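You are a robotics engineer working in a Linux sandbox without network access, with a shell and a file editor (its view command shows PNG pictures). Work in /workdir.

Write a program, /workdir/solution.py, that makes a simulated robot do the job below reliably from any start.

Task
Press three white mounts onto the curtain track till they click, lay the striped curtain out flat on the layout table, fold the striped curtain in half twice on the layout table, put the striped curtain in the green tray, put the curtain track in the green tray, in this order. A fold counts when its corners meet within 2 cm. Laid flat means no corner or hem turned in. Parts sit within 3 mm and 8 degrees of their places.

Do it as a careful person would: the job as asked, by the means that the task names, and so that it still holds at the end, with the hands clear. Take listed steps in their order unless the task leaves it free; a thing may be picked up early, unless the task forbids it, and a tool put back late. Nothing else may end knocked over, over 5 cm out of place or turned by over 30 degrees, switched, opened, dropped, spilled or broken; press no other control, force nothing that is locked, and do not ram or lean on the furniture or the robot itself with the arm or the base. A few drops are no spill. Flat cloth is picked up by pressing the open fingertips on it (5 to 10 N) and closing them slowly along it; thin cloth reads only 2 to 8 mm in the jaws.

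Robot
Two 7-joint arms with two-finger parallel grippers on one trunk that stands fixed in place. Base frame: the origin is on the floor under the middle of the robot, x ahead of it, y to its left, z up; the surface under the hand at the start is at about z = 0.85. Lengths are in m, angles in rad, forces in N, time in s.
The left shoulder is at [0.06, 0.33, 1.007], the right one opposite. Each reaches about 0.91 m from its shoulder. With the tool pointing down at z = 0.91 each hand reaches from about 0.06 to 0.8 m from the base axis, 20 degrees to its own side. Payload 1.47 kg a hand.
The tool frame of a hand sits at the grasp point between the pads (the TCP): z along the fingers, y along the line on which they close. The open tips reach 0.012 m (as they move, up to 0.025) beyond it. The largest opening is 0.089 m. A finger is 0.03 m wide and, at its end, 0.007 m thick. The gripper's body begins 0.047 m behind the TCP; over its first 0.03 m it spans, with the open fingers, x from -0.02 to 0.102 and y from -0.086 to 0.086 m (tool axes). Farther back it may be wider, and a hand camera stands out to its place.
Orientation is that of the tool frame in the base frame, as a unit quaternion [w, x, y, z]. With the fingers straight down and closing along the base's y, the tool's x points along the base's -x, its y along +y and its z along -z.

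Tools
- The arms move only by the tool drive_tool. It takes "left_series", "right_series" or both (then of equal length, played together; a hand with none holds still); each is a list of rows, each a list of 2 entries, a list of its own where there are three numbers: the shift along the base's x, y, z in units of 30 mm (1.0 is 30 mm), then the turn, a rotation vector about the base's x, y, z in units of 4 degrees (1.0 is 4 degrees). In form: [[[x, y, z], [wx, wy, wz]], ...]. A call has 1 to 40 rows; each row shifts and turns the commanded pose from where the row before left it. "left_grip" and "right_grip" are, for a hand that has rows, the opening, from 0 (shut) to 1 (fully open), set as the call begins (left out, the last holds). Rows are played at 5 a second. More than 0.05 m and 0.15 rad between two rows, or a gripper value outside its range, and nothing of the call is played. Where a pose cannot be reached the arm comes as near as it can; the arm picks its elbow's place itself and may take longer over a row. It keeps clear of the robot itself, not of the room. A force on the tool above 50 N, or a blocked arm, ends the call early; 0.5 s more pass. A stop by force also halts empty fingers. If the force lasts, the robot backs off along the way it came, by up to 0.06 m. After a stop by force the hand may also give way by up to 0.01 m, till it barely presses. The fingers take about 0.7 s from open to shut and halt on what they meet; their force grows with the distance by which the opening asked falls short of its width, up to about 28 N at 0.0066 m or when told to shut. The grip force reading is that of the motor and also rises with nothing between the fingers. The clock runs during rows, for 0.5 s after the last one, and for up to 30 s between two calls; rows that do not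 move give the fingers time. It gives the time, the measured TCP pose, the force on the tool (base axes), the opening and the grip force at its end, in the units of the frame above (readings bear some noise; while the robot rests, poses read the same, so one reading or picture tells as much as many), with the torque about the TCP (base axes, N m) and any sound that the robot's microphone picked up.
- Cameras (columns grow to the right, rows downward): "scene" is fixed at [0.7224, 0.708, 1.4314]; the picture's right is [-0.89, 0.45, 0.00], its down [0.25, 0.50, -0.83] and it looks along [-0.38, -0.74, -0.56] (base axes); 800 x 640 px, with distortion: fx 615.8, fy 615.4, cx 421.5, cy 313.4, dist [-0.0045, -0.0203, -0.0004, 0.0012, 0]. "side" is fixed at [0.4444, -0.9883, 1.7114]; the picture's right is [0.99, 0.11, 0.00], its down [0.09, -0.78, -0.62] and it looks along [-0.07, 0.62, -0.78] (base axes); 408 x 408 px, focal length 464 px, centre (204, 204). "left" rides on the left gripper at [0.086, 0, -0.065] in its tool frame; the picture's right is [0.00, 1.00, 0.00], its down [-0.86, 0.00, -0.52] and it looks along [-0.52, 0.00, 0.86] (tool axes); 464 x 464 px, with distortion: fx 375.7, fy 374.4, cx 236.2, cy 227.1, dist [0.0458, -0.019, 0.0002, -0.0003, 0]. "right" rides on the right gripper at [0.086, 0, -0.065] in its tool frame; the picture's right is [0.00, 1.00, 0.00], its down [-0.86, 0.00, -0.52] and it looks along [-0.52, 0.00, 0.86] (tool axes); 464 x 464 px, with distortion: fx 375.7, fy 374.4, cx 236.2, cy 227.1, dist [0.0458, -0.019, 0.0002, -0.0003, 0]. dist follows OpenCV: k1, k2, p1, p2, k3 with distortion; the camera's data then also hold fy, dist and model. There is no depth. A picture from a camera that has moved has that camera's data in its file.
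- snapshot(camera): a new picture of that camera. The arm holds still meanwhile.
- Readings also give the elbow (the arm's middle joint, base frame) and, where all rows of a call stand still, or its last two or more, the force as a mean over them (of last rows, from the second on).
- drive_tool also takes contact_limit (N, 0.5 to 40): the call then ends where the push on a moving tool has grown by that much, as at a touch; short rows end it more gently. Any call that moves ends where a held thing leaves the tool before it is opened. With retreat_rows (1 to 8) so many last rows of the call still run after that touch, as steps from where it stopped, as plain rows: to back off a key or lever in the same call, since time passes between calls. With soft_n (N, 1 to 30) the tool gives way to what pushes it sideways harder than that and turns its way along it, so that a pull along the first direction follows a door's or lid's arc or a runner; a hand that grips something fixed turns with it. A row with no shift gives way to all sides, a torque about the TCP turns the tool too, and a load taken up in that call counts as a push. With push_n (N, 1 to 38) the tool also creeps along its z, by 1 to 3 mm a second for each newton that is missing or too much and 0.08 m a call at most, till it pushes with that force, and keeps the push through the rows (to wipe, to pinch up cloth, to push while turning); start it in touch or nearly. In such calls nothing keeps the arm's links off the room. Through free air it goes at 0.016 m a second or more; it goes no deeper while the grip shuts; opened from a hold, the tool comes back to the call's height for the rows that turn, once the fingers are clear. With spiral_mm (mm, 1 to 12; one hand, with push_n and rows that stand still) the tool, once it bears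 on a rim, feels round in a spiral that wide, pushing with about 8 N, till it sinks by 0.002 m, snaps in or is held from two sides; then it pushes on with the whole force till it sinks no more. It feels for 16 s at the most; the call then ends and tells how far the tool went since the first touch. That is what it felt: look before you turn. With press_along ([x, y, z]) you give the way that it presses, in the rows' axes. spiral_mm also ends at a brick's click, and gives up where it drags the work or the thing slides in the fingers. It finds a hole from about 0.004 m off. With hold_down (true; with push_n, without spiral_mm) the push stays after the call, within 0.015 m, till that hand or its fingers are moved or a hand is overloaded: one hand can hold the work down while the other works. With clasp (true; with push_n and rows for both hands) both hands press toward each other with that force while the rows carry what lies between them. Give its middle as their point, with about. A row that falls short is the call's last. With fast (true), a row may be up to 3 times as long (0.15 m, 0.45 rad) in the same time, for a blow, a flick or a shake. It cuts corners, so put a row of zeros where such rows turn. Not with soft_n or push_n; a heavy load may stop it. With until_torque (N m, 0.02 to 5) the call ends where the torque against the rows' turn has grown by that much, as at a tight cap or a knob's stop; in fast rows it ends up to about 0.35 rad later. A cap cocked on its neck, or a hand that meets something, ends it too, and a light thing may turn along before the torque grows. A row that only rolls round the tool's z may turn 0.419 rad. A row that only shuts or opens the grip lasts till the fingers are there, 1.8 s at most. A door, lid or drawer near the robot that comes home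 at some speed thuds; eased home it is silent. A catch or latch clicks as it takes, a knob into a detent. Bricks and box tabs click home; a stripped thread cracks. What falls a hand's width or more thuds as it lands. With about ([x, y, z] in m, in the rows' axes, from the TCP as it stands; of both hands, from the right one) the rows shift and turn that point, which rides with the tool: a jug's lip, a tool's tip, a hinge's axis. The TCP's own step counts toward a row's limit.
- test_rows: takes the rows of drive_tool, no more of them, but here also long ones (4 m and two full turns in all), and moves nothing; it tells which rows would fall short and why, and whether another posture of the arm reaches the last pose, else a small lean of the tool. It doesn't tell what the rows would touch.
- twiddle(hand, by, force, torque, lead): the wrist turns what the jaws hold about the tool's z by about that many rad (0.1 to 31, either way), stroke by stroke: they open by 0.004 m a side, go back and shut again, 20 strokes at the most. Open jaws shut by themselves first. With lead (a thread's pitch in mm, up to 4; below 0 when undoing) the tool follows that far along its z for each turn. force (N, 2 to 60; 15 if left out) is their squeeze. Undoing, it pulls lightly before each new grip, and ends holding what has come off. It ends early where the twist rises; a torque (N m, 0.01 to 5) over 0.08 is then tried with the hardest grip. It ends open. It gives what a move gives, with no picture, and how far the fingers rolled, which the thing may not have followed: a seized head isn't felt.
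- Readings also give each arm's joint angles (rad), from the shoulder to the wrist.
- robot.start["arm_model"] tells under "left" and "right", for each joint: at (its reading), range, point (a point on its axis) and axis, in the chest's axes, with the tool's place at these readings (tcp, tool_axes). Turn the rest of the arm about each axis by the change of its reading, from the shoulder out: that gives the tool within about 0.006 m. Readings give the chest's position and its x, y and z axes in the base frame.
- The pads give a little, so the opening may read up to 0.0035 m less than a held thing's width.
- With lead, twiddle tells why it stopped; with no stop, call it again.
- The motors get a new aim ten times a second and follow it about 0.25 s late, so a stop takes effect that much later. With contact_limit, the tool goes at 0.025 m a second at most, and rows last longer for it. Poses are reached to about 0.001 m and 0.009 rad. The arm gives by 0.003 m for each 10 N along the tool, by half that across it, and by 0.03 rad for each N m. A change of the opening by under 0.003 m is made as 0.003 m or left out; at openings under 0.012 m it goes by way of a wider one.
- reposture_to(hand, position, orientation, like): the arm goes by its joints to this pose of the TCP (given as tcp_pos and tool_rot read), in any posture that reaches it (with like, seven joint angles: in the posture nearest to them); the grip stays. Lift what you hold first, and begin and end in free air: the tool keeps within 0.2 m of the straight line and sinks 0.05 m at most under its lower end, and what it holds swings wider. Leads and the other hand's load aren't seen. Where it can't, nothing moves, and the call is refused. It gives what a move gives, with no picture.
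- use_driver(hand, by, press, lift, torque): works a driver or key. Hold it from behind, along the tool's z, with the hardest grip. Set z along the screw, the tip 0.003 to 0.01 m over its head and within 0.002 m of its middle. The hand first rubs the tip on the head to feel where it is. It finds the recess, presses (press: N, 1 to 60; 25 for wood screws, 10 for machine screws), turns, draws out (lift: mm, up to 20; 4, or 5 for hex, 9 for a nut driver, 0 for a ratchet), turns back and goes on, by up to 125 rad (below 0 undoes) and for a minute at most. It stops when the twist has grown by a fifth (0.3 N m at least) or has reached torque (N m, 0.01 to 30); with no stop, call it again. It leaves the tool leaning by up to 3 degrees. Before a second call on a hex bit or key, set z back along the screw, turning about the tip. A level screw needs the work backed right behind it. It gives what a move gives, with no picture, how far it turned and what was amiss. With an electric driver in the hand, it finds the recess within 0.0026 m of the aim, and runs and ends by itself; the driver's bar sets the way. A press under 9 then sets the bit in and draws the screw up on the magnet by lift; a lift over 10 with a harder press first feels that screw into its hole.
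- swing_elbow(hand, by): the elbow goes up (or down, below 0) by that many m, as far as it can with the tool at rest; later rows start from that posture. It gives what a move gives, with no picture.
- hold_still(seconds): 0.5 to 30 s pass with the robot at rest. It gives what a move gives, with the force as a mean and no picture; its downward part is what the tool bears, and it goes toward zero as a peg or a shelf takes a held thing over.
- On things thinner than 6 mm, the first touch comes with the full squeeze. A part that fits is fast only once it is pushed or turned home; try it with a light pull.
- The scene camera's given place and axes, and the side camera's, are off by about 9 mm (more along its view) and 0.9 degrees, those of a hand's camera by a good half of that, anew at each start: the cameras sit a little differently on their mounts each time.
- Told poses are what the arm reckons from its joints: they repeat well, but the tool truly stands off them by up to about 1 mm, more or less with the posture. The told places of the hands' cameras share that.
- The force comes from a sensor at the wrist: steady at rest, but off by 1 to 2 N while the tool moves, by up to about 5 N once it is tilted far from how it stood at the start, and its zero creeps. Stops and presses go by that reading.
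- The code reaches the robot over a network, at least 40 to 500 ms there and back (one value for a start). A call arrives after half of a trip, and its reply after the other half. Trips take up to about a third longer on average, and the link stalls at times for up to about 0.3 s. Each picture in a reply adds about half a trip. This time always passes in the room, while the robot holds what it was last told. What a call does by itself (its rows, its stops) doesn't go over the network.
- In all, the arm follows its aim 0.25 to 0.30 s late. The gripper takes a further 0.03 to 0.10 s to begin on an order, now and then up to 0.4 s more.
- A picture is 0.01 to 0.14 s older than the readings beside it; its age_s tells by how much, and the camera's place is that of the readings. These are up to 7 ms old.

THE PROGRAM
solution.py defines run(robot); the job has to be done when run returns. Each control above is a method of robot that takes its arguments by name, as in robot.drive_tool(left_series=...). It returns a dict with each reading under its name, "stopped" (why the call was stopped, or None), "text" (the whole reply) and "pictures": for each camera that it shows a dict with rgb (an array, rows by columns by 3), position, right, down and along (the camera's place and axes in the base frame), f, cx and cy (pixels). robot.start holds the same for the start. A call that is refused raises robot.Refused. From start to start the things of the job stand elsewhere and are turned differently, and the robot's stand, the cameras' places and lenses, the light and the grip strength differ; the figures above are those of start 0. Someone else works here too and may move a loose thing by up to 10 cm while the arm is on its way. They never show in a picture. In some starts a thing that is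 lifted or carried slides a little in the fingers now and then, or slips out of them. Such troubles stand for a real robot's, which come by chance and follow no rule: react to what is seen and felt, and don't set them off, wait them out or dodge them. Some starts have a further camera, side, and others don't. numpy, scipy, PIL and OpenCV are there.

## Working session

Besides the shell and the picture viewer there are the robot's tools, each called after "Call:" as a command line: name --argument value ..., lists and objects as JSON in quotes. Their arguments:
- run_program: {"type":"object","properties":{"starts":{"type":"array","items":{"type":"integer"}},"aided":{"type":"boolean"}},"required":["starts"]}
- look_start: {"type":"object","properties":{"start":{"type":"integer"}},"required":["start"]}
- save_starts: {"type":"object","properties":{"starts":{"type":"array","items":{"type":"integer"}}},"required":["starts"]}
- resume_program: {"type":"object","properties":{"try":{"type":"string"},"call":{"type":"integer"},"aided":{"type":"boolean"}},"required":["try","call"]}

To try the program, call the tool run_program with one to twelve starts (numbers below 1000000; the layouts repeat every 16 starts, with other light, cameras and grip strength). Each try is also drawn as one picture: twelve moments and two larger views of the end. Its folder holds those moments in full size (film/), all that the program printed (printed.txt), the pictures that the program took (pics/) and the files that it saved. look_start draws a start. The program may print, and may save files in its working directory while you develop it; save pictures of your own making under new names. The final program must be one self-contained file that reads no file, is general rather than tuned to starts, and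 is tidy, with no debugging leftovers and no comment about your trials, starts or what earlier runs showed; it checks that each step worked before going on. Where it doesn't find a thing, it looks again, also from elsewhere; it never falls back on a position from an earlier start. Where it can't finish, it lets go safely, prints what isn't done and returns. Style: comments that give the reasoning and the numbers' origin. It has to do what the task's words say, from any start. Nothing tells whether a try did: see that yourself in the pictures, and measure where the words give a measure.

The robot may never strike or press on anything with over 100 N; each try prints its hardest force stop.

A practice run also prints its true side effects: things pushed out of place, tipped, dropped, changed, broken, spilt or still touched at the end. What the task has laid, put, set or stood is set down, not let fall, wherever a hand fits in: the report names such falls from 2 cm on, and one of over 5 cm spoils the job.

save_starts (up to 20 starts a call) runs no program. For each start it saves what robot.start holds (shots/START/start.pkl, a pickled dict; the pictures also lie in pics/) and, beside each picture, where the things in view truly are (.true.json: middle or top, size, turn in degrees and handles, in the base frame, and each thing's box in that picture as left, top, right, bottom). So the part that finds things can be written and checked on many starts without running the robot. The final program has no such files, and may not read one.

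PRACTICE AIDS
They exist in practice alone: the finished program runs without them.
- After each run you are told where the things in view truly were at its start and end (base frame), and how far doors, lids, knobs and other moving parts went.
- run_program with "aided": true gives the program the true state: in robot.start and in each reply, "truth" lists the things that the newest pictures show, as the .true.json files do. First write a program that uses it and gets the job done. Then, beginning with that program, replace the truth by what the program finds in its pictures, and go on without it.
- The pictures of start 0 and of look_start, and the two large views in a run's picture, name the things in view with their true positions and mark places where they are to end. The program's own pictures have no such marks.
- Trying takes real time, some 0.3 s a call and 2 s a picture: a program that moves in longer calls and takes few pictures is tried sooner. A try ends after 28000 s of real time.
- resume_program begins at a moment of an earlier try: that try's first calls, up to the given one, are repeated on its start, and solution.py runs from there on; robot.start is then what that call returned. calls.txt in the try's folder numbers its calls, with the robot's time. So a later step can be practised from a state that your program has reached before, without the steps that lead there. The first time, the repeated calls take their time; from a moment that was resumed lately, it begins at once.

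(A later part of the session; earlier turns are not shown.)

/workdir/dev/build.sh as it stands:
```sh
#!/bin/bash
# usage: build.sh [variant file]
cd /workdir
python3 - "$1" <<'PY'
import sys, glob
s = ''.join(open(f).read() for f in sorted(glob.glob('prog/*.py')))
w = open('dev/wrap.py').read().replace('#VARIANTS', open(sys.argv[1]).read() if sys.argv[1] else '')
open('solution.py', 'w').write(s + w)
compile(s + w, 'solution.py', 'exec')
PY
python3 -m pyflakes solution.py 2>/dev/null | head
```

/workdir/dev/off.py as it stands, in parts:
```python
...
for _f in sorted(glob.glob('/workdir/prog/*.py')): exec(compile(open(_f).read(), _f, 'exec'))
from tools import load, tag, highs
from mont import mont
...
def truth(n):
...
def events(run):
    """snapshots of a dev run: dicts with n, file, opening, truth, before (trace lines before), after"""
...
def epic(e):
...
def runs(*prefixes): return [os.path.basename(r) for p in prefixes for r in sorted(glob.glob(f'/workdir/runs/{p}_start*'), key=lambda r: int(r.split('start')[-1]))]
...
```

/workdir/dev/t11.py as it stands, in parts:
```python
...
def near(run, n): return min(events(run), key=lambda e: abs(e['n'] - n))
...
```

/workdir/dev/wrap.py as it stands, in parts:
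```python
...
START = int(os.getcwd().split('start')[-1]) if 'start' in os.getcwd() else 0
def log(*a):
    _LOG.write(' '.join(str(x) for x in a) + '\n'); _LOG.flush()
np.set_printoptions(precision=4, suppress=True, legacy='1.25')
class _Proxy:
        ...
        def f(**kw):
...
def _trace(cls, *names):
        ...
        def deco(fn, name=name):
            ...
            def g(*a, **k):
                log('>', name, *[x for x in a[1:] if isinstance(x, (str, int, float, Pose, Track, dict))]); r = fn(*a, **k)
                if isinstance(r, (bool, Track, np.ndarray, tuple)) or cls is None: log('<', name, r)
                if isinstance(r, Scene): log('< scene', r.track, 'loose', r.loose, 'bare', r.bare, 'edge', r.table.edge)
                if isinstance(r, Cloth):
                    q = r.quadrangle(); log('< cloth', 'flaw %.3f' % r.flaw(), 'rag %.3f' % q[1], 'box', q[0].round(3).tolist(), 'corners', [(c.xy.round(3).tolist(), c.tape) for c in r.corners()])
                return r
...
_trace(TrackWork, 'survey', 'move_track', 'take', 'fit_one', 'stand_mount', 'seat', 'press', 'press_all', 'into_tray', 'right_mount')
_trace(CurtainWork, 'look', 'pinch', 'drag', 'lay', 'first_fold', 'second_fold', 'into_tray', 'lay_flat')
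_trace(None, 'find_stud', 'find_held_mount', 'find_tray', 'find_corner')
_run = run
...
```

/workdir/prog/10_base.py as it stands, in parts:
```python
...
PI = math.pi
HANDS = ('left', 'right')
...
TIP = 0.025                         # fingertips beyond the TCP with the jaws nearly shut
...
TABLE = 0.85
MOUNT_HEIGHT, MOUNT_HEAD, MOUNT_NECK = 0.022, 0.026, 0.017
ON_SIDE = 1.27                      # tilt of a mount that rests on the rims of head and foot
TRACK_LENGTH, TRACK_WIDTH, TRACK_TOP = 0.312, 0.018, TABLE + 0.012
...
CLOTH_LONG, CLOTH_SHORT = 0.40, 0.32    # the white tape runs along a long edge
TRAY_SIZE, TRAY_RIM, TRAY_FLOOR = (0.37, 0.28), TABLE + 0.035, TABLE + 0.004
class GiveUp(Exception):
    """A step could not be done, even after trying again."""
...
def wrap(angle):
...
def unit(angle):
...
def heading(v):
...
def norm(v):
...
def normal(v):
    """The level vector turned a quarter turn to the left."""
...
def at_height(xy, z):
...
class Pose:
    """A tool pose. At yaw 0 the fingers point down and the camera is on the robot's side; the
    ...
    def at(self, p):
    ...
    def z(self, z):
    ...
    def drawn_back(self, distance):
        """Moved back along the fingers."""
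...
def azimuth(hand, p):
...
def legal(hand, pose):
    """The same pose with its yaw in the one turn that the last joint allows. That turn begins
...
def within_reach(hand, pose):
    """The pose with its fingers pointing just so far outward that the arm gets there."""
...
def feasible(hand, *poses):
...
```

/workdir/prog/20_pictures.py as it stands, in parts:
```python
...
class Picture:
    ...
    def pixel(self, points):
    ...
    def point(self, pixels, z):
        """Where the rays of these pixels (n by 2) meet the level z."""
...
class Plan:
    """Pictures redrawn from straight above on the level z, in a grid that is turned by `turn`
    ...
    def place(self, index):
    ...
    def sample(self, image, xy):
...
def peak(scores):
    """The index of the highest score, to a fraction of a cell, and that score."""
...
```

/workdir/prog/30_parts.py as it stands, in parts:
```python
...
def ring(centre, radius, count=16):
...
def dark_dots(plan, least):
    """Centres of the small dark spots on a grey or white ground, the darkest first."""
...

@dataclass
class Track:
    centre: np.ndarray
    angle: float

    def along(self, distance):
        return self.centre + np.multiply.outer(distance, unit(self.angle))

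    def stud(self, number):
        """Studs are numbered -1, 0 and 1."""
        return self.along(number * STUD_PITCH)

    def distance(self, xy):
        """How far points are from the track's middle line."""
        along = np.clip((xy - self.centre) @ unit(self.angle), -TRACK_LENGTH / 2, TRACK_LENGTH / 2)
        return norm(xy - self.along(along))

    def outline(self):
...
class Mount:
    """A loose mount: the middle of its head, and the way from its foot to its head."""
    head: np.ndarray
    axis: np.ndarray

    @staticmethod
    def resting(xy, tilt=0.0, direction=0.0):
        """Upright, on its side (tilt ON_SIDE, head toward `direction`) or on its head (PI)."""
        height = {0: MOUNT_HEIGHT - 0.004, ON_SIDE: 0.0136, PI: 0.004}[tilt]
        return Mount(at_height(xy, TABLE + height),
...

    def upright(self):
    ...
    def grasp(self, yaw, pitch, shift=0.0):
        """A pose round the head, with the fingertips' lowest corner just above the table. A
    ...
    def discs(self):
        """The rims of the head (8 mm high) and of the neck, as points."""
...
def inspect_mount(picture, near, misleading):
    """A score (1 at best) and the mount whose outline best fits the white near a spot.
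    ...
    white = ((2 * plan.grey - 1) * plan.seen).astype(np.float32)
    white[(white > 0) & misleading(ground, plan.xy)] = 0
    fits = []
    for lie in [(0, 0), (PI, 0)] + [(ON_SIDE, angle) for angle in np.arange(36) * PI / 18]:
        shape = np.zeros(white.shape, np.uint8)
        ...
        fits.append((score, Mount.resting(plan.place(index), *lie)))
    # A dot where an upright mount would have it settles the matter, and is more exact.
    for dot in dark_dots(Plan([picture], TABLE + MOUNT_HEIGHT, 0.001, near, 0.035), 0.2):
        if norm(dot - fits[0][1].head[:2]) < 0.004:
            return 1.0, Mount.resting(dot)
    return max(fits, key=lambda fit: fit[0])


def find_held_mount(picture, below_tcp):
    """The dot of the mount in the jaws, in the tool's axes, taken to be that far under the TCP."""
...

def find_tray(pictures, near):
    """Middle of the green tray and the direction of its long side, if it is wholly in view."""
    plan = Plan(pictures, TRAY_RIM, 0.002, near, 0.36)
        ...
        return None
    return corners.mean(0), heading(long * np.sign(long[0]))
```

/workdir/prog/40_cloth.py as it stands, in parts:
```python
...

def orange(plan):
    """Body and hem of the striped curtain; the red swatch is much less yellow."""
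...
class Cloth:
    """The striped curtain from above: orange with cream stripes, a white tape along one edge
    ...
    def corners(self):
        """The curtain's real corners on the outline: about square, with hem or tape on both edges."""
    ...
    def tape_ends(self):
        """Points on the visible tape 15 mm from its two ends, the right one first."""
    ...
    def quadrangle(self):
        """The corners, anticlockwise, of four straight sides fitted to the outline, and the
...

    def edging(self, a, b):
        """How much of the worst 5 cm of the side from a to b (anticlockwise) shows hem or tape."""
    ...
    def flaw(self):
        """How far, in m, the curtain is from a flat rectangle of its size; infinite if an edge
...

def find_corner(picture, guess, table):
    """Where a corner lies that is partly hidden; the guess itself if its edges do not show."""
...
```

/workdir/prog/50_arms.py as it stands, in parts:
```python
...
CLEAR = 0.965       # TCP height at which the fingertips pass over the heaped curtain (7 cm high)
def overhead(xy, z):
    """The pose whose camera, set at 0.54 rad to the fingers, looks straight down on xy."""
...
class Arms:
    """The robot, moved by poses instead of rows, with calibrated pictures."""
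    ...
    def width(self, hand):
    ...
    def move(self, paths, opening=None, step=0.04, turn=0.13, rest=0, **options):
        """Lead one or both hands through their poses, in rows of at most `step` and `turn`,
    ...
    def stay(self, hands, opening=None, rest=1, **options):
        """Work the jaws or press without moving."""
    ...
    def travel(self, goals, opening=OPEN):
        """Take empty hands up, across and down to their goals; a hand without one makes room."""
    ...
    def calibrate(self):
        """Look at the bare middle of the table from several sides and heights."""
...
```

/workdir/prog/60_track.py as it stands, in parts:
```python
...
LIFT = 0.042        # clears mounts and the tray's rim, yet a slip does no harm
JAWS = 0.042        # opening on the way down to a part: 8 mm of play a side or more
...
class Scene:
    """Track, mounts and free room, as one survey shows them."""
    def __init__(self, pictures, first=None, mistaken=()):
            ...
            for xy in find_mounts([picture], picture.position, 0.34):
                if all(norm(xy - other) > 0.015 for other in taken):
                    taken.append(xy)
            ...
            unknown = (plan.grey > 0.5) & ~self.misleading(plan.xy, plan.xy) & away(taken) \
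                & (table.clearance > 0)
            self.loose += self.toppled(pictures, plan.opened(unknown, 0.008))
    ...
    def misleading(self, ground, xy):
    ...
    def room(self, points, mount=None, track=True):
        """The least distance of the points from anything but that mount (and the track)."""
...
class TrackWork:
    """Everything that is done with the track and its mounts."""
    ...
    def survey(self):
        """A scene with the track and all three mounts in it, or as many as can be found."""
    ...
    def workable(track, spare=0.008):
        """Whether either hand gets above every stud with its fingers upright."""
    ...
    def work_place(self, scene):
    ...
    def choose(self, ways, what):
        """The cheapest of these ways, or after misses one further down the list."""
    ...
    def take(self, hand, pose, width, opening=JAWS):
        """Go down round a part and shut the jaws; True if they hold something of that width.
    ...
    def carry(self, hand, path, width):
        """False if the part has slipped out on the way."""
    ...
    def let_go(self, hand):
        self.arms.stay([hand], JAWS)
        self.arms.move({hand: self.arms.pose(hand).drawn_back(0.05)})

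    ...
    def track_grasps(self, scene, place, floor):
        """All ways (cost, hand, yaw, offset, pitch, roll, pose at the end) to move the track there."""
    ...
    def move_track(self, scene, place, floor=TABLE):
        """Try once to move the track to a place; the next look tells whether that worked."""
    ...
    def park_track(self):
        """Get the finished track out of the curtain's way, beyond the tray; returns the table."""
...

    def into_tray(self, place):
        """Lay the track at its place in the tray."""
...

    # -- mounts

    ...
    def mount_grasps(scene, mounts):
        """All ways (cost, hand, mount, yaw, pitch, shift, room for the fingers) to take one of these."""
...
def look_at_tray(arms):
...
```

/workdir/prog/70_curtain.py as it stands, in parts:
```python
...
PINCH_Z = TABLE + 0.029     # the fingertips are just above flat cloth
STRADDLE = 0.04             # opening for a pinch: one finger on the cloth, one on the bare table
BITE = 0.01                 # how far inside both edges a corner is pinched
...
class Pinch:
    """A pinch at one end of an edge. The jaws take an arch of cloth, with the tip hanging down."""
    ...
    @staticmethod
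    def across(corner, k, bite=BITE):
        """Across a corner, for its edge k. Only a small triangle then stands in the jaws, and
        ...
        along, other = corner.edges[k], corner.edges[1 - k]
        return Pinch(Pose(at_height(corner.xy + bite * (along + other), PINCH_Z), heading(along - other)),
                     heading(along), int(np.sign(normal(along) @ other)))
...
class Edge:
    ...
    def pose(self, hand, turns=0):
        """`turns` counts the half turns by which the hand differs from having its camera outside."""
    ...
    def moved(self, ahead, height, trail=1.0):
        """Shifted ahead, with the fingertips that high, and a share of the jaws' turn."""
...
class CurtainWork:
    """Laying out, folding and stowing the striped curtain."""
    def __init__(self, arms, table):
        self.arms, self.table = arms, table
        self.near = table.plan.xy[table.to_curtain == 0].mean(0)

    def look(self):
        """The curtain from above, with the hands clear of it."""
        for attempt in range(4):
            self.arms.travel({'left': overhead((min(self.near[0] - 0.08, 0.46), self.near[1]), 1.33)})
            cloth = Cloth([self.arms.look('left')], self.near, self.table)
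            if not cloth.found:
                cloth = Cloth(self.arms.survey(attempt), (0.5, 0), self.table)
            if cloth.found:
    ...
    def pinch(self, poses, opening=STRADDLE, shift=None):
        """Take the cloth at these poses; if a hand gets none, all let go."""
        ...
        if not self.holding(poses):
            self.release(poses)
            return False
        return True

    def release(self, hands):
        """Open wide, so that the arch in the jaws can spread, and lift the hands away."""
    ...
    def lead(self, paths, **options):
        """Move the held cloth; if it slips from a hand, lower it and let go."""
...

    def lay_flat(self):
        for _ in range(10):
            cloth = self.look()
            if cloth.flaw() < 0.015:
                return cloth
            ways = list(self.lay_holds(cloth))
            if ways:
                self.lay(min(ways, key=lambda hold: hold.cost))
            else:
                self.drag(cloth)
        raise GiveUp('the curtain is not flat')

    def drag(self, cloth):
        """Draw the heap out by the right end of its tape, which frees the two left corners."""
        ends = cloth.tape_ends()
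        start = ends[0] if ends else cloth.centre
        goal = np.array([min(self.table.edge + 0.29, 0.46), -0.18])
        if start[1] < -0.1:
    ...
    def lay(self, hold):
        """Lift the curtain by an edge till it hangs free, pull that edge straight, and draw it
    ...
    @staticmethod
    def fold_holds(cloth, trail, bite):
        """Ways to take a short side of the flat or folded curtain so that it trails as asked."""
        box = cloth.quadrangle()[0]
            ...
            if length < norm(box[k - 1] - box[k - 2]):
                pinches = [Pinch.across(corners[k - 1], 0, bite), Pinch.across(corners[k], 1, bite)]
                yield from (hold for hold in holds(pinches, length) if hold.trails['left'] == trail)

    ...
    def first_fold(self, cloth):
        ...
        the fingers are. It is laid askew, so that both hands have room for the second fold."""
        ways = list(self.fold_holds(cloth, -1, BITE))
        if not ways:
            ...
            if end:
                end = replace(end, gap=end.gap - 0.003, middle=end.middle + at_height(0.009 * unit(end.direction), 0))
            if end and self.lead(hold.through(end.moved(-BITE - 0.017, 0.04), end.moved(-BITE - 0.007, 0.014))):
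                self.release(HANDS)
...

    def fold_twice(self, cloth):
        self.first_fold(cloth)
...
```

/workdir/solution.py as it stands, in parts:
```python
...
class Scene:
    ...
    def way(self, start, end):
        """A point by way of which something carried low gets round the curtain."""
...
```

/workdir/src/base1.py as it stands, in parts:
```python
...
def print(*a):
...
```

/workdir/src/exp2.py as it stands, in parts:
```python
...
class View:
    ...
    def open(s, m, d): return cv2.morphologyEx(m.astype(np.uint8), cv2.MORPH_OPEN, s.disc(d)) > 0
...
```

```bash
cd /workdir; python3 - <<'E'
s = open('prog/30_parts.py').read()
s = s.replace('''    white[(white > 0) & misleading(ground, plan.xy)] = 0
''', '''    white[orange(plan) | ((white > 0) & misleading(ground, plan.xy))] = 0
''')
s = s.replace('''    # A dot where an upright mount would have it settles the matter, and is more exact.
    for dot in dark_dots(Plan([picture], TABLE + MOUNT_HEIGHT, 0.001, near, 0.035), 0.2):
        if norm(dot - fits[0][1].head[:2]) < 0.004:
            return 1.0, Mount.resting(dot)
''', '''    # A dot where an upright mount would have it speaks for that, and gives its place more exactly.
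    for dot in dark_dots(Plan([picture], TABLE + MOUNT_HEIGHT, 0.001, near, 0.035), 0.2):
        if norm(dot - fits[0][1].head[:2]) < 0.003:
            fits[0] = fits[0][0] + 0.04, Mount.resting(dot)
    log('FITS', *['%.2f' % v for v in (fits[0][0], fits[1][0], max(f[0] for f in fits[2:]))])
''')
open('prog/30_parts.py', 'w').write(s)
s = open('prog/60_track.py').read()
s = s.replace('''                if all(norm(xy - other) > 0.015 for other in taken):''', '''                if all(norm(xy - other) > 0.015 for other in taken) and self.track.distance(xy) > 0.013:''')
open('prog/60_track.py', 'w').write(s)
s = open('prog/70_curtain.py').read()
s = s.replace('''    @staticmethod
    def lay_holds(cloth):''', '''    def pull_aside(self):
        """Move the heap by 12 cm, to where there is most room."""
        cloth = self.look()
        shift = max(ring(0, 0.12), key=lambda shift: self.table.room(cloth.outline + shift))
        if self.pinch({'left': Pose(at_height(cloth.centre, PINCH_Z), PI)}):
            lifted = self.arms.pose('left').z(CLEAR)
            if self.lead({'left': [lifted, lifted.at(lifted.p + at_height(shift, 0)).z(0.92)]}):
                self.release(['left'])

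    @staticmethod
    def lay_holds(cloth):''')
open('prog/70_curtain.py', 'w').write(s)
s = open('dev/wrap.py').read()
s = s.replace("'loose', r.loose,", "'loose', [(m.head[:2].round(4).tolist(), *([] if m.upright() else [m.axis.round(2).tolist()])) for m in r.loose],")
s = s.replace("'find_tray', 'find_corner')", "'find_tray', 'find_corner', 'inspect_mount')")
open('dev/wrap.py', 'w').write(s)
s = open('dev/off.py').read()
s = s.replace("from tools import load", "def log(*a):\n    if os.environ.get('V'): print(*a)\nfrom tools import load")
open('dev/off.py', 'w').write(s)
E
cd dev; sed -i 's/^def run_all//' t16.py; V=1 python3 t16.py 007 2>&1 | grep -v '^07' | tr '\n' ' ' | sed 's/FITS/|/g; s/007_/\n007_/g' | cut -c1-420
```

```text
| 1.00 0.77 0.82 | 0.95 0.73 0.80 | 0.92 0.74 0.79 | 0.94 0.73 0.80 
007_start0 1.00/0.3 0.95/0.8 0.92/0.9 0.94/2.2 dt 0.8 | 0.97 0.77 0.81 | 0.95 0.77 0.80 | 0.75 0.72 0.86 | 0.09 0.10 0.14 | 0.71 0.72 0.80 | 0.77 0.74 0.83 | 0.37 0.38 0.37 | 0.47 0.43 0.47 | 0.40 0.40 0.40 | 0.95 0.76 0.80 | 0.75 0.73 0.86 | 0.11 0.12 0.15 | 0.70 0.72 0.80 | 0.76 0.74 0.82 | 0.37 0.39 0.37 | 0.46 0.43 0.48 | 0.41 0.41 0.41 | 0.88 0.70 0.74 | 0.73 0.70 0.84 | 0.10 0.11 0.16 | 0.69 0.70 0.79 | 0.74 0.
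007_start1 0.97/0.7 0.95/0.6 0.95/0.3 0.88/0.7 0.90/0.6 dt 1.6 | 0.97 0.79 0.82 | 0.98 0.79 0.83 | -0.00 -0.00 -0.00 | 0.93 0.87 0.78 
007_start2 0.97/0.4 0.98/0.7 -0.00/125.5 0.93/1.8 dt 0.9 
007_start3 dt 1.1 | 1.00 0.82 0.81 | 0.98 0.81 0.82 | 0.98 0.82 0.82 
007_start4 1.00/1.3 0.98/0.5 0.98/0.3 dt 0.9 | 0.96 0.82 0.81 | 0.13 0.14 0.16 | 0.68 0.67 0.74 | 0.65 0.63 0.72 | 0.44 0.43 0.48 | 0.39 0.44 0.40 | 0.41 0.38 0.41 | 0.83 0.70 0.77 | 0.13 0.13 0.16 | 0.69 0.70 0.77 | 0.63 0.69 0.79 | 0.63 0.64 0.71 | 0.69 0.70 0.75 | 0.70 0.69 0.73 | 0.43 0.41 0.48 | 0.37 0.43 0.40 | 0.42 0.39 0.42 | 0.52 0.51 0.53 | 0.12 0.12 0.14 | 0.45 0.45 0.49 | 0.17 0.20 0.31 | 0.47 0.47 0.49 |
007_start5 0.96/1.2 0.83/0.6 0.53/8.7 t73/0 0.39/11.5 t0/10 dt 2.0 | 0.99 0.81 0.82 | 0.94 0.78 0.81 | 0.94 0.86 0.78 | 0.94 0.77 0.81 
007_start6 0.99/1.0 0.94/1.1 0.94/1.1 0.94/0.3 dt 0.9 | 0.95 0.75 0.82 | 0.97 0.79 0.83 | 0.08 0.05 0.11 | 0.03 0.05 0.20 | 0.37 0.37 0.38 | 0.98 0.78 0.83 | 0.08 0.10 0.18 | -0.00 -0.00 0.10 | 0.36 0.37 0.38 | 0.98 0.79 0.83 | 0.09 0.07 0.12 | 0.02 0.04 0.20 | 0.37 0.37 0.38 | 0.96 0.78 0.83 | 0.09 0.12 0.16 | 0.08 0.06 0.11 | 0.01 0.03 0.18 | 0.37 0.37 0.38 | 0.95 0.78 0.83 | 0.09 0.07 0.12 | 0.03 0.05 0.20 | 0.37 
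007_start7 0.95/0.8 0.97/0.7 0.98/0.8 0.98/1.4 0.96/1.1 0.95/0.7 0.96/0.4 dt 1.7 | 0.99 0.81 0.83 | 0.71 0.69 0.77 | 0.16 0.15 0.18 | 0.11 0.12 0.17 | 0.53 0.48 0.53 | 0.79 0.77 0.74 | 0.64 0.68 0.70 | 0.35 0.44 0.42 | 0.45 0.45 0.46 | 0.45 0.45 0.44 | 0.47 0.43 0.48 | 0.99 0.81 0.82 | 0.73 0.71 0.77 | 0.17 0.18 0.18 | 0.08 0.09 0.16 | 0.15 0.15 0.19 | 0.52 0.48 0.53 | 0.78 0.77 0.74 | 0.61 0.65 0.68 | 0.34 0.44 0.42
007_start8 0.99/0.9 0.99/0.1 0.66/0.1 dt 2.5 | 0.99 0.79 0.83 | 1.00 0.80 0.82 | 0.96 0.79 0.82 
007_start9 0.99/0.7 1.00/1.5 0.96/0.8 dt 0.9 | 1.00 0.79 0.82 | 0.92 0.72 0.80 | 0.96 0.77 0.82 
007_start10 1.00/1.0 0.92/0.7 0.96/0.5 dt 0.9 | 0.95 0.78 0.80 | 0.11 0.11 0.15 | 0.87 0.91 0.83 | 0.88 0.91 0.87 | 0.96 0.91 0.76 | 0.33 0.38 0.34 | 0.96 0.77 0.82 | 0.08 0.11 0.14 | 0.87 0.90 0.82 | 0.86 0.91 0.86 | 0.96 0.93 0.76 | 0.34 0.37 0.34 | 0.94 0.74 0.79 | 0.87 0.91 0.82 | 0.59 0.57 0.63 | 0.12 0.12 0.15 | 0.87 0.91 0.83 | 0.86 0.91 0.88 | 0.96 0.92 0.77 | 0.33 0.38 0.34 | 0.41 0.42 0.49 | 0.11 0.11 0.14 
007_start11 0.95/1.0 0.96/1.6 0.94/1.6 0.63/19.3 t73/0 0.49/2.5 t73/0 dt 0.9 
```

```bash
cd /workdir; python3 - <<'E'
s = open('prog/30_parts.py').read()
a = s.index("    fits = []\n    for lie in"); b = s.index("def find_held_mount")
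s = s[:a] + '''    dots = dark_dots(Plan([picture], TABLE + MOUNT_HEIGHT, 0.001, near, 0.025), 0.25)
    fits = []
    for lie in [(0, 0), (PI, 0)] + [(ON_SIDE, angle) for angle in np.arange(36) * PI / 18]:
        shape = np.zeros(white.shape, np.uint8)
        for points in Mount.resting(near, *lie).discs():
            cells = plan.index(picture.point(picture.pixel(points), TRACK_TOP))[:, ::-1]
            cv2.fillConvexPoly(shape, cv2.convexHull(cells.round().astype(np.int32)), 1)
        kernel = 2.0 * shape - (plan.distance(shape > 0) < 0.004)
        scores = cv2.filter2D(white, -1, kernel / abs(kernel).sum(), borderType=cv2.BORDER_CONSTANT)
        index, score = peak(scores * (norm(plan.xy - near[:2]) < 0.02))
        fits.append((score, Mount.resting(plan.place(index), *lie)))
        if lie[0] == 0:     # a dot speaks for an upright mount, the more so where much is hidden
            fits += [(0.25 + 0.75 * plan.sample(scores, dot) + 0.01, Mount.resting(dot)) for dot in dots]
    log('FITS', *['%.2f' % v for v in (fits[0][0], max([f[0] for f in fits[1:-37]], default=0), fits[-37][0], max(f[0] for f in fits[-36:]))])
    return max(fits, key=lambda fit: fit[0])


''' + s[b:]
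s = s.replace("0.25 + 0.75 * plan.sample(scores, dot) + 0.01", "0.26 + 0.75 * plan.sample(scores, dot)")
open('prog/30_parts.py', 'w').write(s)
s = open('prog/60_track.py').read()
s = s.replace("(self.table.plan.sample(self.to_cloth, xy) < 0) \\", "(self.table.plan.sample(self.to_cloth, xy) < -0.01) \\")
s = s.replace("                & (table.clearance > 0)", "                & (table.clearance > 0) & (self.to_cloth > 0)")
open('prog/60_track.py', 'w').write(s)
E
cat > dev/var12.py <<'E'
# righting trial: knock mounts over on purpose, then run the track stage
def run(robot):
    arms = Arms(robot); arms.calibrate(); work = TrackWork(arms)
    scene = work.survey(); rng = np.random.default_rng(START)
    if START >= 16:
      for k in range(2):
        scene = work.survey()
        up = [m for m in scene.loose if m.upright()]
        _, hand, mount, yaw, pitch, shift, room = work.choose(work.mount_grasps(scene, up), 'x')
        arms.travel({hand: mount.grasp(yaw, pitch, shift).drawn_back(0.055)}, JAWS)
        score, seen = inspect_mount(arms.look(hand), mount.head, scene.misleading)
        if work.take(hand, legal(hand, seen.grasp(yaw, pitch, shift)), MOUNT_HEAD):
            g = arms.pose(hand)
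            spot = max((np.array([rng.uniform(0.45, 0.62), rng.uniform(-0.12, 0.12)]) for _ in range(6)), key=lambda xy: min(scene.room(xy[None], mount), 0.035))
            y = azimuth(hand, spot) + PI + rng.uniform(-1.8, 1.8)
            end = legal(hand, Pose(at_height(spot, 0.92), y, -rng.uniform(0.6, 0.85) * unit(y)))
            work.carry(hand, [g.up(LIFT), end], MOUNT_HEAD); work.let_go(hand)
    try:
        work.park_track(); print('parked', arms.clicks)
    except GiveUp as t: print('Not done', t)
    arms.travel({})
E
dev/build.sh dev/var12.py; cd dev; python3 t16.py 007 2>&1 | grep '^007' | cut -c1-200
```

```text
007_start0 0.97/0.3 0.94/0.8 0.91/0.9 0.93/2.2 dt 0.9
007_start1 0.96/0.7 0.94/0.6 0.94/0.3 0.89/0.7 0.90/0.6 dt 2.0
007_start2 0.96/0.4 0.96/0.7 -0.00/125.5 0.92/1.8 dt 1.0
007_start3 dt 1.0
007_start4 0.97/1.3 0.96/0.5 0.97/0.3 dt 0.9
007_start5 0.95/1.2 0.85/0.6 0.75/0.6 0.67/11.5 t0/10 dt 1.9
007_start6 0.97/1.0 0.94/1.1 0.93/1.1 0.93/0.3 dt 0.9
007_start7 0.94/0.8 0.95/0.7 0.97/0.8 0.96/1.4 0.95/1.1 0.94/0.7 0.94/0.4 dt 1.9
007_start8 0.97/0.9 0.97/0.1 0.72/0.1 dt 3.0
007_start9 0.97/0.7 0.97/1.5 0.95/0.8 dt 1.1
007_start10 0.97/1.0 0.91/0.7 0.94/0.5 dt 1.1
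007_start11 0.94/1.0 0.95/1.6 0.93/1.6 0.63/19.3 t73/0 0.49/2.5 t73/0 dt 1.0
```

```bash
cd /workdir; python3 - <<'E'
s = open('prog/40_cloth.py').read()
a = s.index("    def edging(self"); b = s.index("def find_corner")
s = s[:a] + '''    def flaw(self, folds=0):
        """How far, in m, the outline is from that of the curtain lying flat, folded that often.
        A corner that is turned in by 2 cm leaves the outline 1 cm inside the straight sides."""
        box, ragged = self.quadrangle()
        sides = norm(np.roll(box, -1, 0) - box)
        size = np.roll(FOLDED_SIZE[folds] * 2, int(sides[1] + sides[3] > sides[0] + sides[2]))
        skew = abs(norm(box[0] - box[2]) - norm(box[1] - box[3])) / 2
        return max(abs(sides - size).max(), skew, 1.5 * ragged) if self.whole else np.inf

    def spread(self):
        """The share of the curtain's area that its outline covers."""
        return self.body.sum() * self.plan.cell ** 2 / (CLOTH_LONG * CLOTH_SHORT)


''' + s[b:]
s = s.replace('''def orange(plan):''', '''FOLDED_SIZE = ([0.407, 0.326], [0.33, 0.205], [0.207, 0.168])     # outlines after 0, 1 and 2 folds


def orange(plan):''')
open('prog/40_cloth.py', 'w').write(s)

s = open('prog/70_curtain.py').read()
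s = s.replace('''    def look(self):
        """The curtain from above, with the hands clear of it."""
        for attempt in range(4):
            self.arms.travel({'left': overhead((min(self.near[0] - 0.08, 0.46), self.near[1]), 1.33)})
            cloth = Cloth([self.arms.look('left')], self.near, self.table)
''', '''    def look(self):
        """The curtain from above, with the hands clear of it."""
        for attempt in range(4):
            hand = 'left' if self.near[1] > -0.12 else 'right'
            self.arms.travel({hand: overhead((np.clip(self.near[0] - 0.08, 0.32, 0.46), self.near[1]), 1.33)})
            cloth = Cloth([self.arms.look(hand)], self.near, self.table)
''')
a = s.index("    def lay_flat(self):"); b = s.index("    def drag(self")
s = s[:a] + '''    def lay_flat(self):
        """Returns the curtain once it lies flat, with a short side where the hands can take it."""
        lays = 0        # since it was last drawn or shaken out
        for attempt in range(16):
            cloth = self.look()
            if cloth.flaw() < 0.013 and any(self.fold_holds(cloth)):
                return cloth
            ways = list(self.lay_holds(cloth))
            if ways and (lays == 0 or (lays < 4 and cloth.spread() > 0.7)):
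                self.lay(min(ways, key=lambda hold: hold.cost))
                lays += 1
            else:
                (self.shake_out if self.handled else self.drag)(cloth)
                lays = 0
        raise GiveUp('the curtain is not flat')

''' + s[b:]
s = s.replace('''        self.near = table.plan.xy[table.to_curtain == 0].mean(0)
''', '''        self.near = table.plan.xy[table.to_curtain == 0].mean(0)
        self.handled = False
''')
s = s.replace('''            self.release(poses)
            return False
        return True
''', '''            self.release(poses)
            return False
        self.handled = True
        return True
''')
s = s.replace('''    def pull_aside(self):''', '''    def shake_out(self, cloth):
        """Lift the curtain by the top layer near a corner till its folds fall open, and trail it
        across the table. Both fingers stand on the cloth, so they do not scoop up lower layers."""
        spots = [corner.xy + 0.018 * sum(corner.edges) for corner in cloth.corners()] + (cloth.tape_ends() or [])
        tip = cloth.outline[norm(cloth.outline - cloth.centre).argmax()]
        spots.append(tip + 0.025 * (cloth.centre - tip) / norm(cloth.centre - tip))
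        ways = [(hand, pose) for xy in spots for hand in HANDS for turn in (PI / 2, -PI / 2)
                for pose in [within_reach(hand, Pose(at_height(xy, PINCH_Z + 0.004), heading(cloth.centre - xy)))]
                if feasible(hand, pose)]
        hand, pose = ways[0]
        if not self.pinch({hand: pose}, 0.026):
            return
        here = self.arms.pose(hand)
        top, low, end = (within_reach(hand, Pose(p, here.yaw)) for p in (
            [0.38, 0.25, 1.33], [0.45, -0.05, 0.98], [0.47, -0.17, 0.895]))
        self.near = np.array([0.43, 0.08])
        if self.lead({hand: [here.z(1.1), top]}, rest=4) and self.lead({hand: [low, end]}):
            self.release([hand])

    def pull_aside(self):''')
s = s.replace('''    def fold_holds(cloth, trail, bite):
        """Ways to take a short side of the flat or folded curtain so that it trails as asked."""''', '''    def fold_holds(cloth):
        """Ways to take a short side of the flat curtain, with the cloth beyond the hands."""''')
s = s.replace("[Pinch.across(corners[k - 1], 0, bite), Pinch.across(corners[k], 1, bite)]", "[Pinch.across(corners[k - 1], 0), Pinch.across(corners[k], 1)]")
s = s.replace("if hold.trails['left'] == trail)", "if hold.trails['left'] == -1)")
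s = s.replace("ways = list(self.fold_holds(cloth, -1, BITE))", "ways = list(self.fold_holds(cloth))")
s = s.replace("def across(corner, k, bite=BITE):", "def across(corner, k):").replace("corner.xy + bite * (along + other)", "corner.xy + BITE * (along + other)")
s = s.replace("0.009 * unit(end.direction)", "0.007 * unit(end.direction)").replace("end.moved(-BITE - 0.017, 0.04), end.moved(-BITE - 0.007, 0.014)", "end.moved(-BITE - 0.015, 0.04), end.moved(-BITE - 0.005, 0.014)")
a = s.index("    def fold_twice(self")
s = s[:a] + '''    def fold_twice(self):
        """Lay the curtain flat and fold it; returns it as it then lies, and whether that is right."""
        cloth = self.lay_flat()
        for folds, fold in enumerate((self.first_fold, self.second_fold)):
            for _ in range(3):      # a pinch that takes nothing leaves it as it was
                fold(cloth)
                cloth = self.look()
                if cloth.flaw(folds) > 0.02:
                    break
            if not self.well_folded(cloth, folds + 1):
                return cloth, False
        return cloth, True

    def well_folded(self, cloth, folds):
        return cloth.flaw(folds) < 0.035

    # -- stowing

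    def tray(self):
        for attempt in range(3):
            pictures = look_at_tray(self.arms) + (self.arms.survey(attempt) if attempt else [])
            tray = find_tray(pictures, (0.46, -0.48))
            if tray:
                return tray
        raise GiveUp('the tray is nowhere to be seen')

    def tow(self, cloth, tray):
        """Draw the packet by the middle of its second crease over the rim and into the tray.
        It stays low and under tension all the way; if it hung, its layers would part."""
        box = cloth.quadrangle()[0]
        a, b = np.roll(box, -np.argmin((box + np.roll(box, -1, 0))[:, 1]), 0)[:2]
        inward = normal(b - a) / norm(b - a)
        if not self.pinch({'right': Pose(at_height((a + b) / 2 + 0.008 * inward, PINCH_Z), heading(b - a))},
                          STRADDLE, 0.02 * inward):
            return
        start = self.arms.pose('right')
        # A Bezier curve that sets out square to the crease and comes in square to the tray's side.
        knots = np.array([start.p[:2], start.p[:2] - 0.05 * inward, tray.across(0.26), tray.across(0.14)])
        points = [np.array([(1 - t) ** 3, 3 * t * (1 - t) ** 2, 3 * t * t * (1 - t), t ** 3]) @ knots
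                  for t in np.linspace(0, 1, 12)[1:]] + [tray.across(v) for v in np.linspace(0.11, -0.1, 8)]
        path, tail = [], start.p[:2] + 0.1 * inward
        for xy in points:
            # The packet follows like a trailer, and the jaws turn with it.
            tail = xy + 0.1 * (tail - xy) / norm(tail - xy)
            height = np.interp((xy - tray.centre) @ normal(unit(tray.angle)),
                               [-0.1, 0.03, 0.1, 0.17, 0.24], [0.02, 0.055, 0.085, 0.085, 0.02])
            path.append(Pose(at_height(xy, TABLE + TIP + height), start.yaw + wrap(heading(tail - xy) - heading(inward))))
        if self.lead({'right': path}):
            self.release(['right'])
        self.near = self.arms.pose('right').p[:2] + (0, 0.08)

    def stow(self, cloth):
        """Bring the packet into the tray; returns it as it then lies, and whether it is in."""
        for _ in range(3):
            tray = self.tray()
            self.tow(cloth, tray)
            cloth = self.look()
            if self.tray().holds(cloth.outline):
                return cloth, True
            if cloth.flaw(2) > 0.035:
                break
        return cloth, False
'''
open('prog/70_curtain.py', 'w').write(s)

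s = open('prog/30_parts.py').read()
s = s.replace('''def find_tray(pictures, near):
    """Middle of the green tray and the direction of its long side, if it is wholly in view."""''', '''@dataclass
class Tray:
    centre: np.ndarray
    angle: float        # of its long side, which points away from the robot

    def across(self, distance):
        """A point that far to the left of the middle."""
        return self.centre + distance * normal(unit(self.angle))

    def holds(self, points):
        local = (points - self.centre) @ np.array([unit(self.angle), normal(unit(self.angle))]).T
        return (abs(local) < np.array(TRAY_SIZE) / 2 - 0.006).all()


def find_tray(pictures, near):
    """The green tray, if it is wholly in view."""''')
s = s.replace("return corners.mean(0), heading(long * np.sign(long[0]))", "return Tray(corners.mean(0), heading(long * np.sign(long[0])))")
open('prog/30_parts.py', 'w').write(s)

s = open('prog/60_track.py').read()
a = s.index("    def into_tray(self"); b = s.index("    # -- mounts")
s = s[:a] + '''    def into_tray(self, tray):
        """Lay the track along the left wall of the tray, beside the curtain."""
        place = Track(tray.across(0.094), tray.angle)
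        for _ in range(8):
            scene = Scene(look_at_tray(self.arms), self.first)
            if scene.track is None:
                scene = self.survey()
            if tray.holds(scene.track.outline()):
                return
            self.move_track(scene, place, TRAY_FLOOR)
        raise GiveUp('the track is not in the tray')

''' + s[b:]
s = s.replace('''        self.arms.stay([hand], JAWS)
        self.arms.move({hand: self.arms.pose(hand).drawn_back(0.05)})''', '''        self.arms.stay([hand], min(self.arms.width(hand) + 0.014, JAWS))
        self.arms.move({hand: self.arms.pose(hand).drawn_back(0.05)})''')
open('prog/60_track.py', 'w').write(s)
E
cat > dev/var12.py <<'E'
# full pipeline with data gathering; starts >= 16 first knock mounts over on purpose
class Late(Exception): pass
def close(self, cloth, z):
    self.arms.travel({'left': overhead((cloth.centre[0] - 0.03, cloth.centre[1]), z)}); self.arms.look('left')
_wf = CurtainWork.well_folded
def well_folded(self, cloth, folds):
    log('> checked', folds); close(self, cloth, 1.15 if folds == 1 else 1.07)
    t = [t for t in PROXY.truth or [] if t['name'] == 'striped curtain']
    if t:
        c = np.array(t[0]['own_corners']); g = [int(1000 * norm(c[i] - c[j])) for i in range(4) for j in range(i) if norm(c[i] - c[j]) < 0.12]
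        print(f'F{folds} {g} flaw {cloth.flaw(folds):.3f}', end='; '); log('FOLD', folds, g)
    return _wf(self, cloth, folds)
CurtainWork.well_folded = well_folded
_call = Arms.call
def call(self, *a, **k):
    if PROXY.clock > LIMIT: raise Late()
    return _call(self, *a, **k)
Arms.call = call
LIMIT = 680
def topple(arms, work):
    rng = np.random.default_rng(START)
    for k in range(2):
        scene = work.survey()
        up = [m for m in scene.loose if m.upright()]
        _, hand, mount, yaw, pitch, shift, room = work.choose(work.mount_grasps(scene, up), 'x')
        arms.travel({hand: mount.grasp(yaw, pitch, shift).drawn_back(0.055)}, JAWS)
        score, seen = inspect_mount(arms.look(hand), mount.head, scene.misleading)
        if work.take(hand, legal(hand, seen.grasp(yaw, pitch, shift)), MOUNT_HEAD):
            g = arms.pose(hand)
            spot = max((np.array([rng.uniform(0.45, 0.62), rng.uniform(-0.12, 0.12)]) for _ in range(6)), key=lambda xy: min(scene.room(xy[None], mount), 0.035))
            y = azimuth(hand, spot) + PI + rng.uniform(-1.8, 1.8)
            end = legal(hand, Pose(at_height(spot, 0.915), y, -rng.uniform(0.7, 0.9) * unit(y)))
            work.carry(hand, [g.up(LIFT), end], MOUNT_HEAD); work.let_go(hand)
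def run(robot):
    arms = Arms(robot); arms.calibrate(); work = TrackWork(arms)
    try:
        if START >= 16: topple(arms, work)
        curtain = CurtainWork(arms, work.park_track()); print('parked at %d;' % PROXY.clock, end=' ')
        for cycle in range(3):
            cloth, ok = curtain.fold_twice(); print('t%d' % PROXY.clock, end='; ')
            if ok and (cycle or PROXY.clock > 380): break
            curtain.shake_out(cloth)
        cloth, inside = curtain.stow(cloth); print('in tray', inside, end='; ')
        work.into_tray(curtain.tray()); print('done')
    except GiveUp as t: print('Not done', t)
    except Late: return print('late')
    arms.travel({})
E
sed -i "s/'first_fold', 'second_fold', 'into_tray', 'lay_flat')/'first_fold', 'second_fold', 'tow', 'shake_out', 'pull_aside', 'lay_flat')/" dev/wrap.py
sed -i "/log('FITS'/d" prog/30_parts.py
dev/build.sh dev/var12.py; cd dev; python3 - <<'E'
from off import *
for n in range(16):
    T = truth(n); t = [t for t in T if t['name'] == 'curtain track'][0]; tr = [t for t in T if 'tray' in t['name']][0]
    print(n, t.get('centre'), t.get('yaw'), 'tray', tr.get('centre', tr.get('top'))[:2], tr.get('yaw'), [t.get('centre')[:2] for t in T if t['name'] == 'track mount'][:3])
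E
```

```text
0 [0.461, -0.178, 0.86] -17.0 tray [0.385, -0.58] -90.0 [[0.642, 0.292], [0.693, -0.101], [0.687, 0.17]]
1 [0.598, 0.0, 0.86] -118.0 tray [0.435, -0.43] -90.0 [[0.696, 0.197], [0.638, 0.317], [0.628, 0.263]]
2 [0.623, -0.159, 0.86] 87.0 tray [0.385, -0.43] -90.0 [[0.613, 0.039], [0.697, -0.12], [0.51, 0.138]]
3 [0.748, -0.176, 0.86] -77.0 tray [0.485, -0.53] -90.0 [[0.738, 0.171], [0.525, -0.139], [0.64, -0.133]]
4 [0.606, -0.048, 0.86] 77.0 tray [0.435, -0.48] -90.0 [[0.706, 0.279], [0.688, 0.232], [0.594, 0.386]]
5 [0.646, 0.013, 0.86] 75.0 tray [0.385, -0.53] -90.0 [[0.45, -0.033], [0.704, 0.223], [0.41, 0.095]]
6 [0.559, 0.172, 0.86] -176.0 tray [0.385, -0.43] -90.0 [[0.532, 0.379], [0.684, -0.001], [0.606, -0.179]]
7 [0.58, 0.003, 0.86] -150.0 tray [0.485, -0.48] -90.0 [[0.679, 0.287], [0.641, 0.124], [0.691, 0.358]]
8 [0.549, 0.208, 0.86] -5.0 tray [0.435, -0.38] -90.0 [[0.752, 0.315], [0.633, 0.29], [0.592, 0.111]]
9 [0.569, 0.241, 0.86] 2.0 tray [0.385, -0.38] -90.0 [[0.608, 0.463], [0.654, 0.336], [0.622, -0.045]]
10 [0.658, -0.145, 0.86] -166.0 tray [0.485, -0.48] -90.0 [[0.698, 0.057], [0.616, 0.248], [0.574, -0.012]]
11 [0.751, -0.066, 0.86] 63.0 tray [0.485, -0.53] -90.0 [[0.614, 0.13], [0.503, -0.06], [0.663, 0.184]]
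12 [0.624, -0.045, 0.86] 172.0 tray [0.385, -0.58] -90.0 [[0.581, 0.025], [0.701, -0.223], [0.68, 0.247]]
13 [0.63, -0.111, 0.86] 27.0 tray [0.435, -0.48] -90.0 [[0.654, 0.393], [0.686, 0.185], [0.76, 0.304]]
14 [0.514, 0.087, 0.86] 142.0 tray [0.485, -0.43] -90.0 [[0.774, 0.117], [0.689, 0.384], [0.637, -0.196]]
15 [0.63, 0.068, 0.86] -92.0 tray [0.435, -0.38] -90.0 [[0.695, 0.218], [0.566, 0.225], [0.678, -0.032]]
```

```bash
cd /workdir/dev; cat > t18.py <<'E'
from off import *
for run in runs('007')[:12]:
    ev = {e['n']: e for e in events(run)}
    k = [n for n in ev if n + 1 in ev and n > 12][0]
    sc = Scene([epic(ev[k]), epic(ev[k + 1])]); w = TrackWork(None); t0 = time.time(); o = ''
    if not w.workable(sc.track):
        pl = w.work_place(sc); way = w.choose(w.track_grasps(sc, pl, TABLE), 't'); o = f'{pl.centre.round(2)} {pl.angle:.1f} {way[0]:.2f} {way[1]} {np.round(way[2:6], 2)}'
    t1 = time.time()
    ms = [w.choose(w.mount_grasps(sc, [m]), 'm') for m in sc.loose]
    print(run[4:], o, '%.1f %.1f' % (t1 - t0, time.time() - t1), [f'{m[1][0]} p{m[4]} s{m[5]} r{m[6]:.3f}' for m in ms])
E
python3 t18.py
```

```text
start0 [ 0.46 -0.12] 0.3 0.44 left [ 2.84 -0.04  0.    0.  ] 0.4 0.4 ['l p0 s0 r0.057', 'l p0 s0 r0.037', 'r p0 s0 r0.036']
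start1 [ 0.56 -0.03] 1.3 0.40 left [ 1.08 -0.04  0.    0.  ] 0.4 0.4 ['l p0 s0 r0.024', 'l p0 s0 r0.013', 'l p0 s0 r0.013']
start2 [ 0.5  -0.12] 0.5 0.48 right [4.66 0.04 0.   0.  ] 0.3 0.4 ['l p0 s0 r0.017', 'l p0 s0 r0.110', 'r p0 s0 r0.036']
start3 [ 0.54 -0.03] 0.3 1.28 right [ 4.94 -0.04  0.    0.15] 0.3 0.4 ['l p0 s0 r0.125', 'r p0 s0 r0.068', 'r p0 s0 r0.084']
start4 [ 0.56 -0.06] 0.8 0.44 left [1.35 0.04 0.   0.  ] 0.4 0.4 ['l p0 s0 r0.012', 'l p0 s0 r0.037', 'l p0 s0 r0.012']
start5 [0.56 0.  ] 1.6 0.41 right [ 1.31 -0.04  0.    0.  ] 0.4 0.4 ['l p0 s0 r0.022', 'l p0 s-0.008 r-0.010', 'r p0 s0 r0.079']
start6 [0.48 0.09] 0.0 0.39 left [ 3.21 -0.04  0.    0.  ] 0.3 0.4 ['r p-0.2 s0 r0.036', 'l p0 s0 r0.028', 'r p0 s0 r0.085']
start7 [0.54 0.  ] 0.0 0.43 left [ 0.53 -0.04  0.    0.  ] 0.4 0.4 ['l p0 s0 r0.032', 'l p0 s0 r0.029', 'l p0 s0 r0.029']
start8 [0.5  0.09] 2.1 0.48 left [3.06 0.04 0.   0.  ] 0.3 0.4 ['l p0 s0 r0.035', 'l p0 s0 r0.050', 'l p0 s0 r0.049']
start9 [0.5  0.09] 2.9 0.41 left [ 3.18 -0.04  0.    0.  ] 0.3 0.4 ['l p0 s0 r0.062', 'l p0 s0 r0.052', 'r p0 s0 r0.126']
start10 [ 0.48 -0.12] 0.3 0.38 right [ 3.38 -0.04  0.    0.  ] 0.3 0.4 ['r p0 s0 r0.108', 'l p0 s0 r0.096', 'l p0 s0 r0.027']
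start11 [0.54 0.03] 2.9 0.72 right [ 4.24  0.04 -0.2   0.  ] 0.3 0.4 ['l p0 s0 r0.023', 'l p0 s0 r0.027', 'r p0 s0 r0.159']
```

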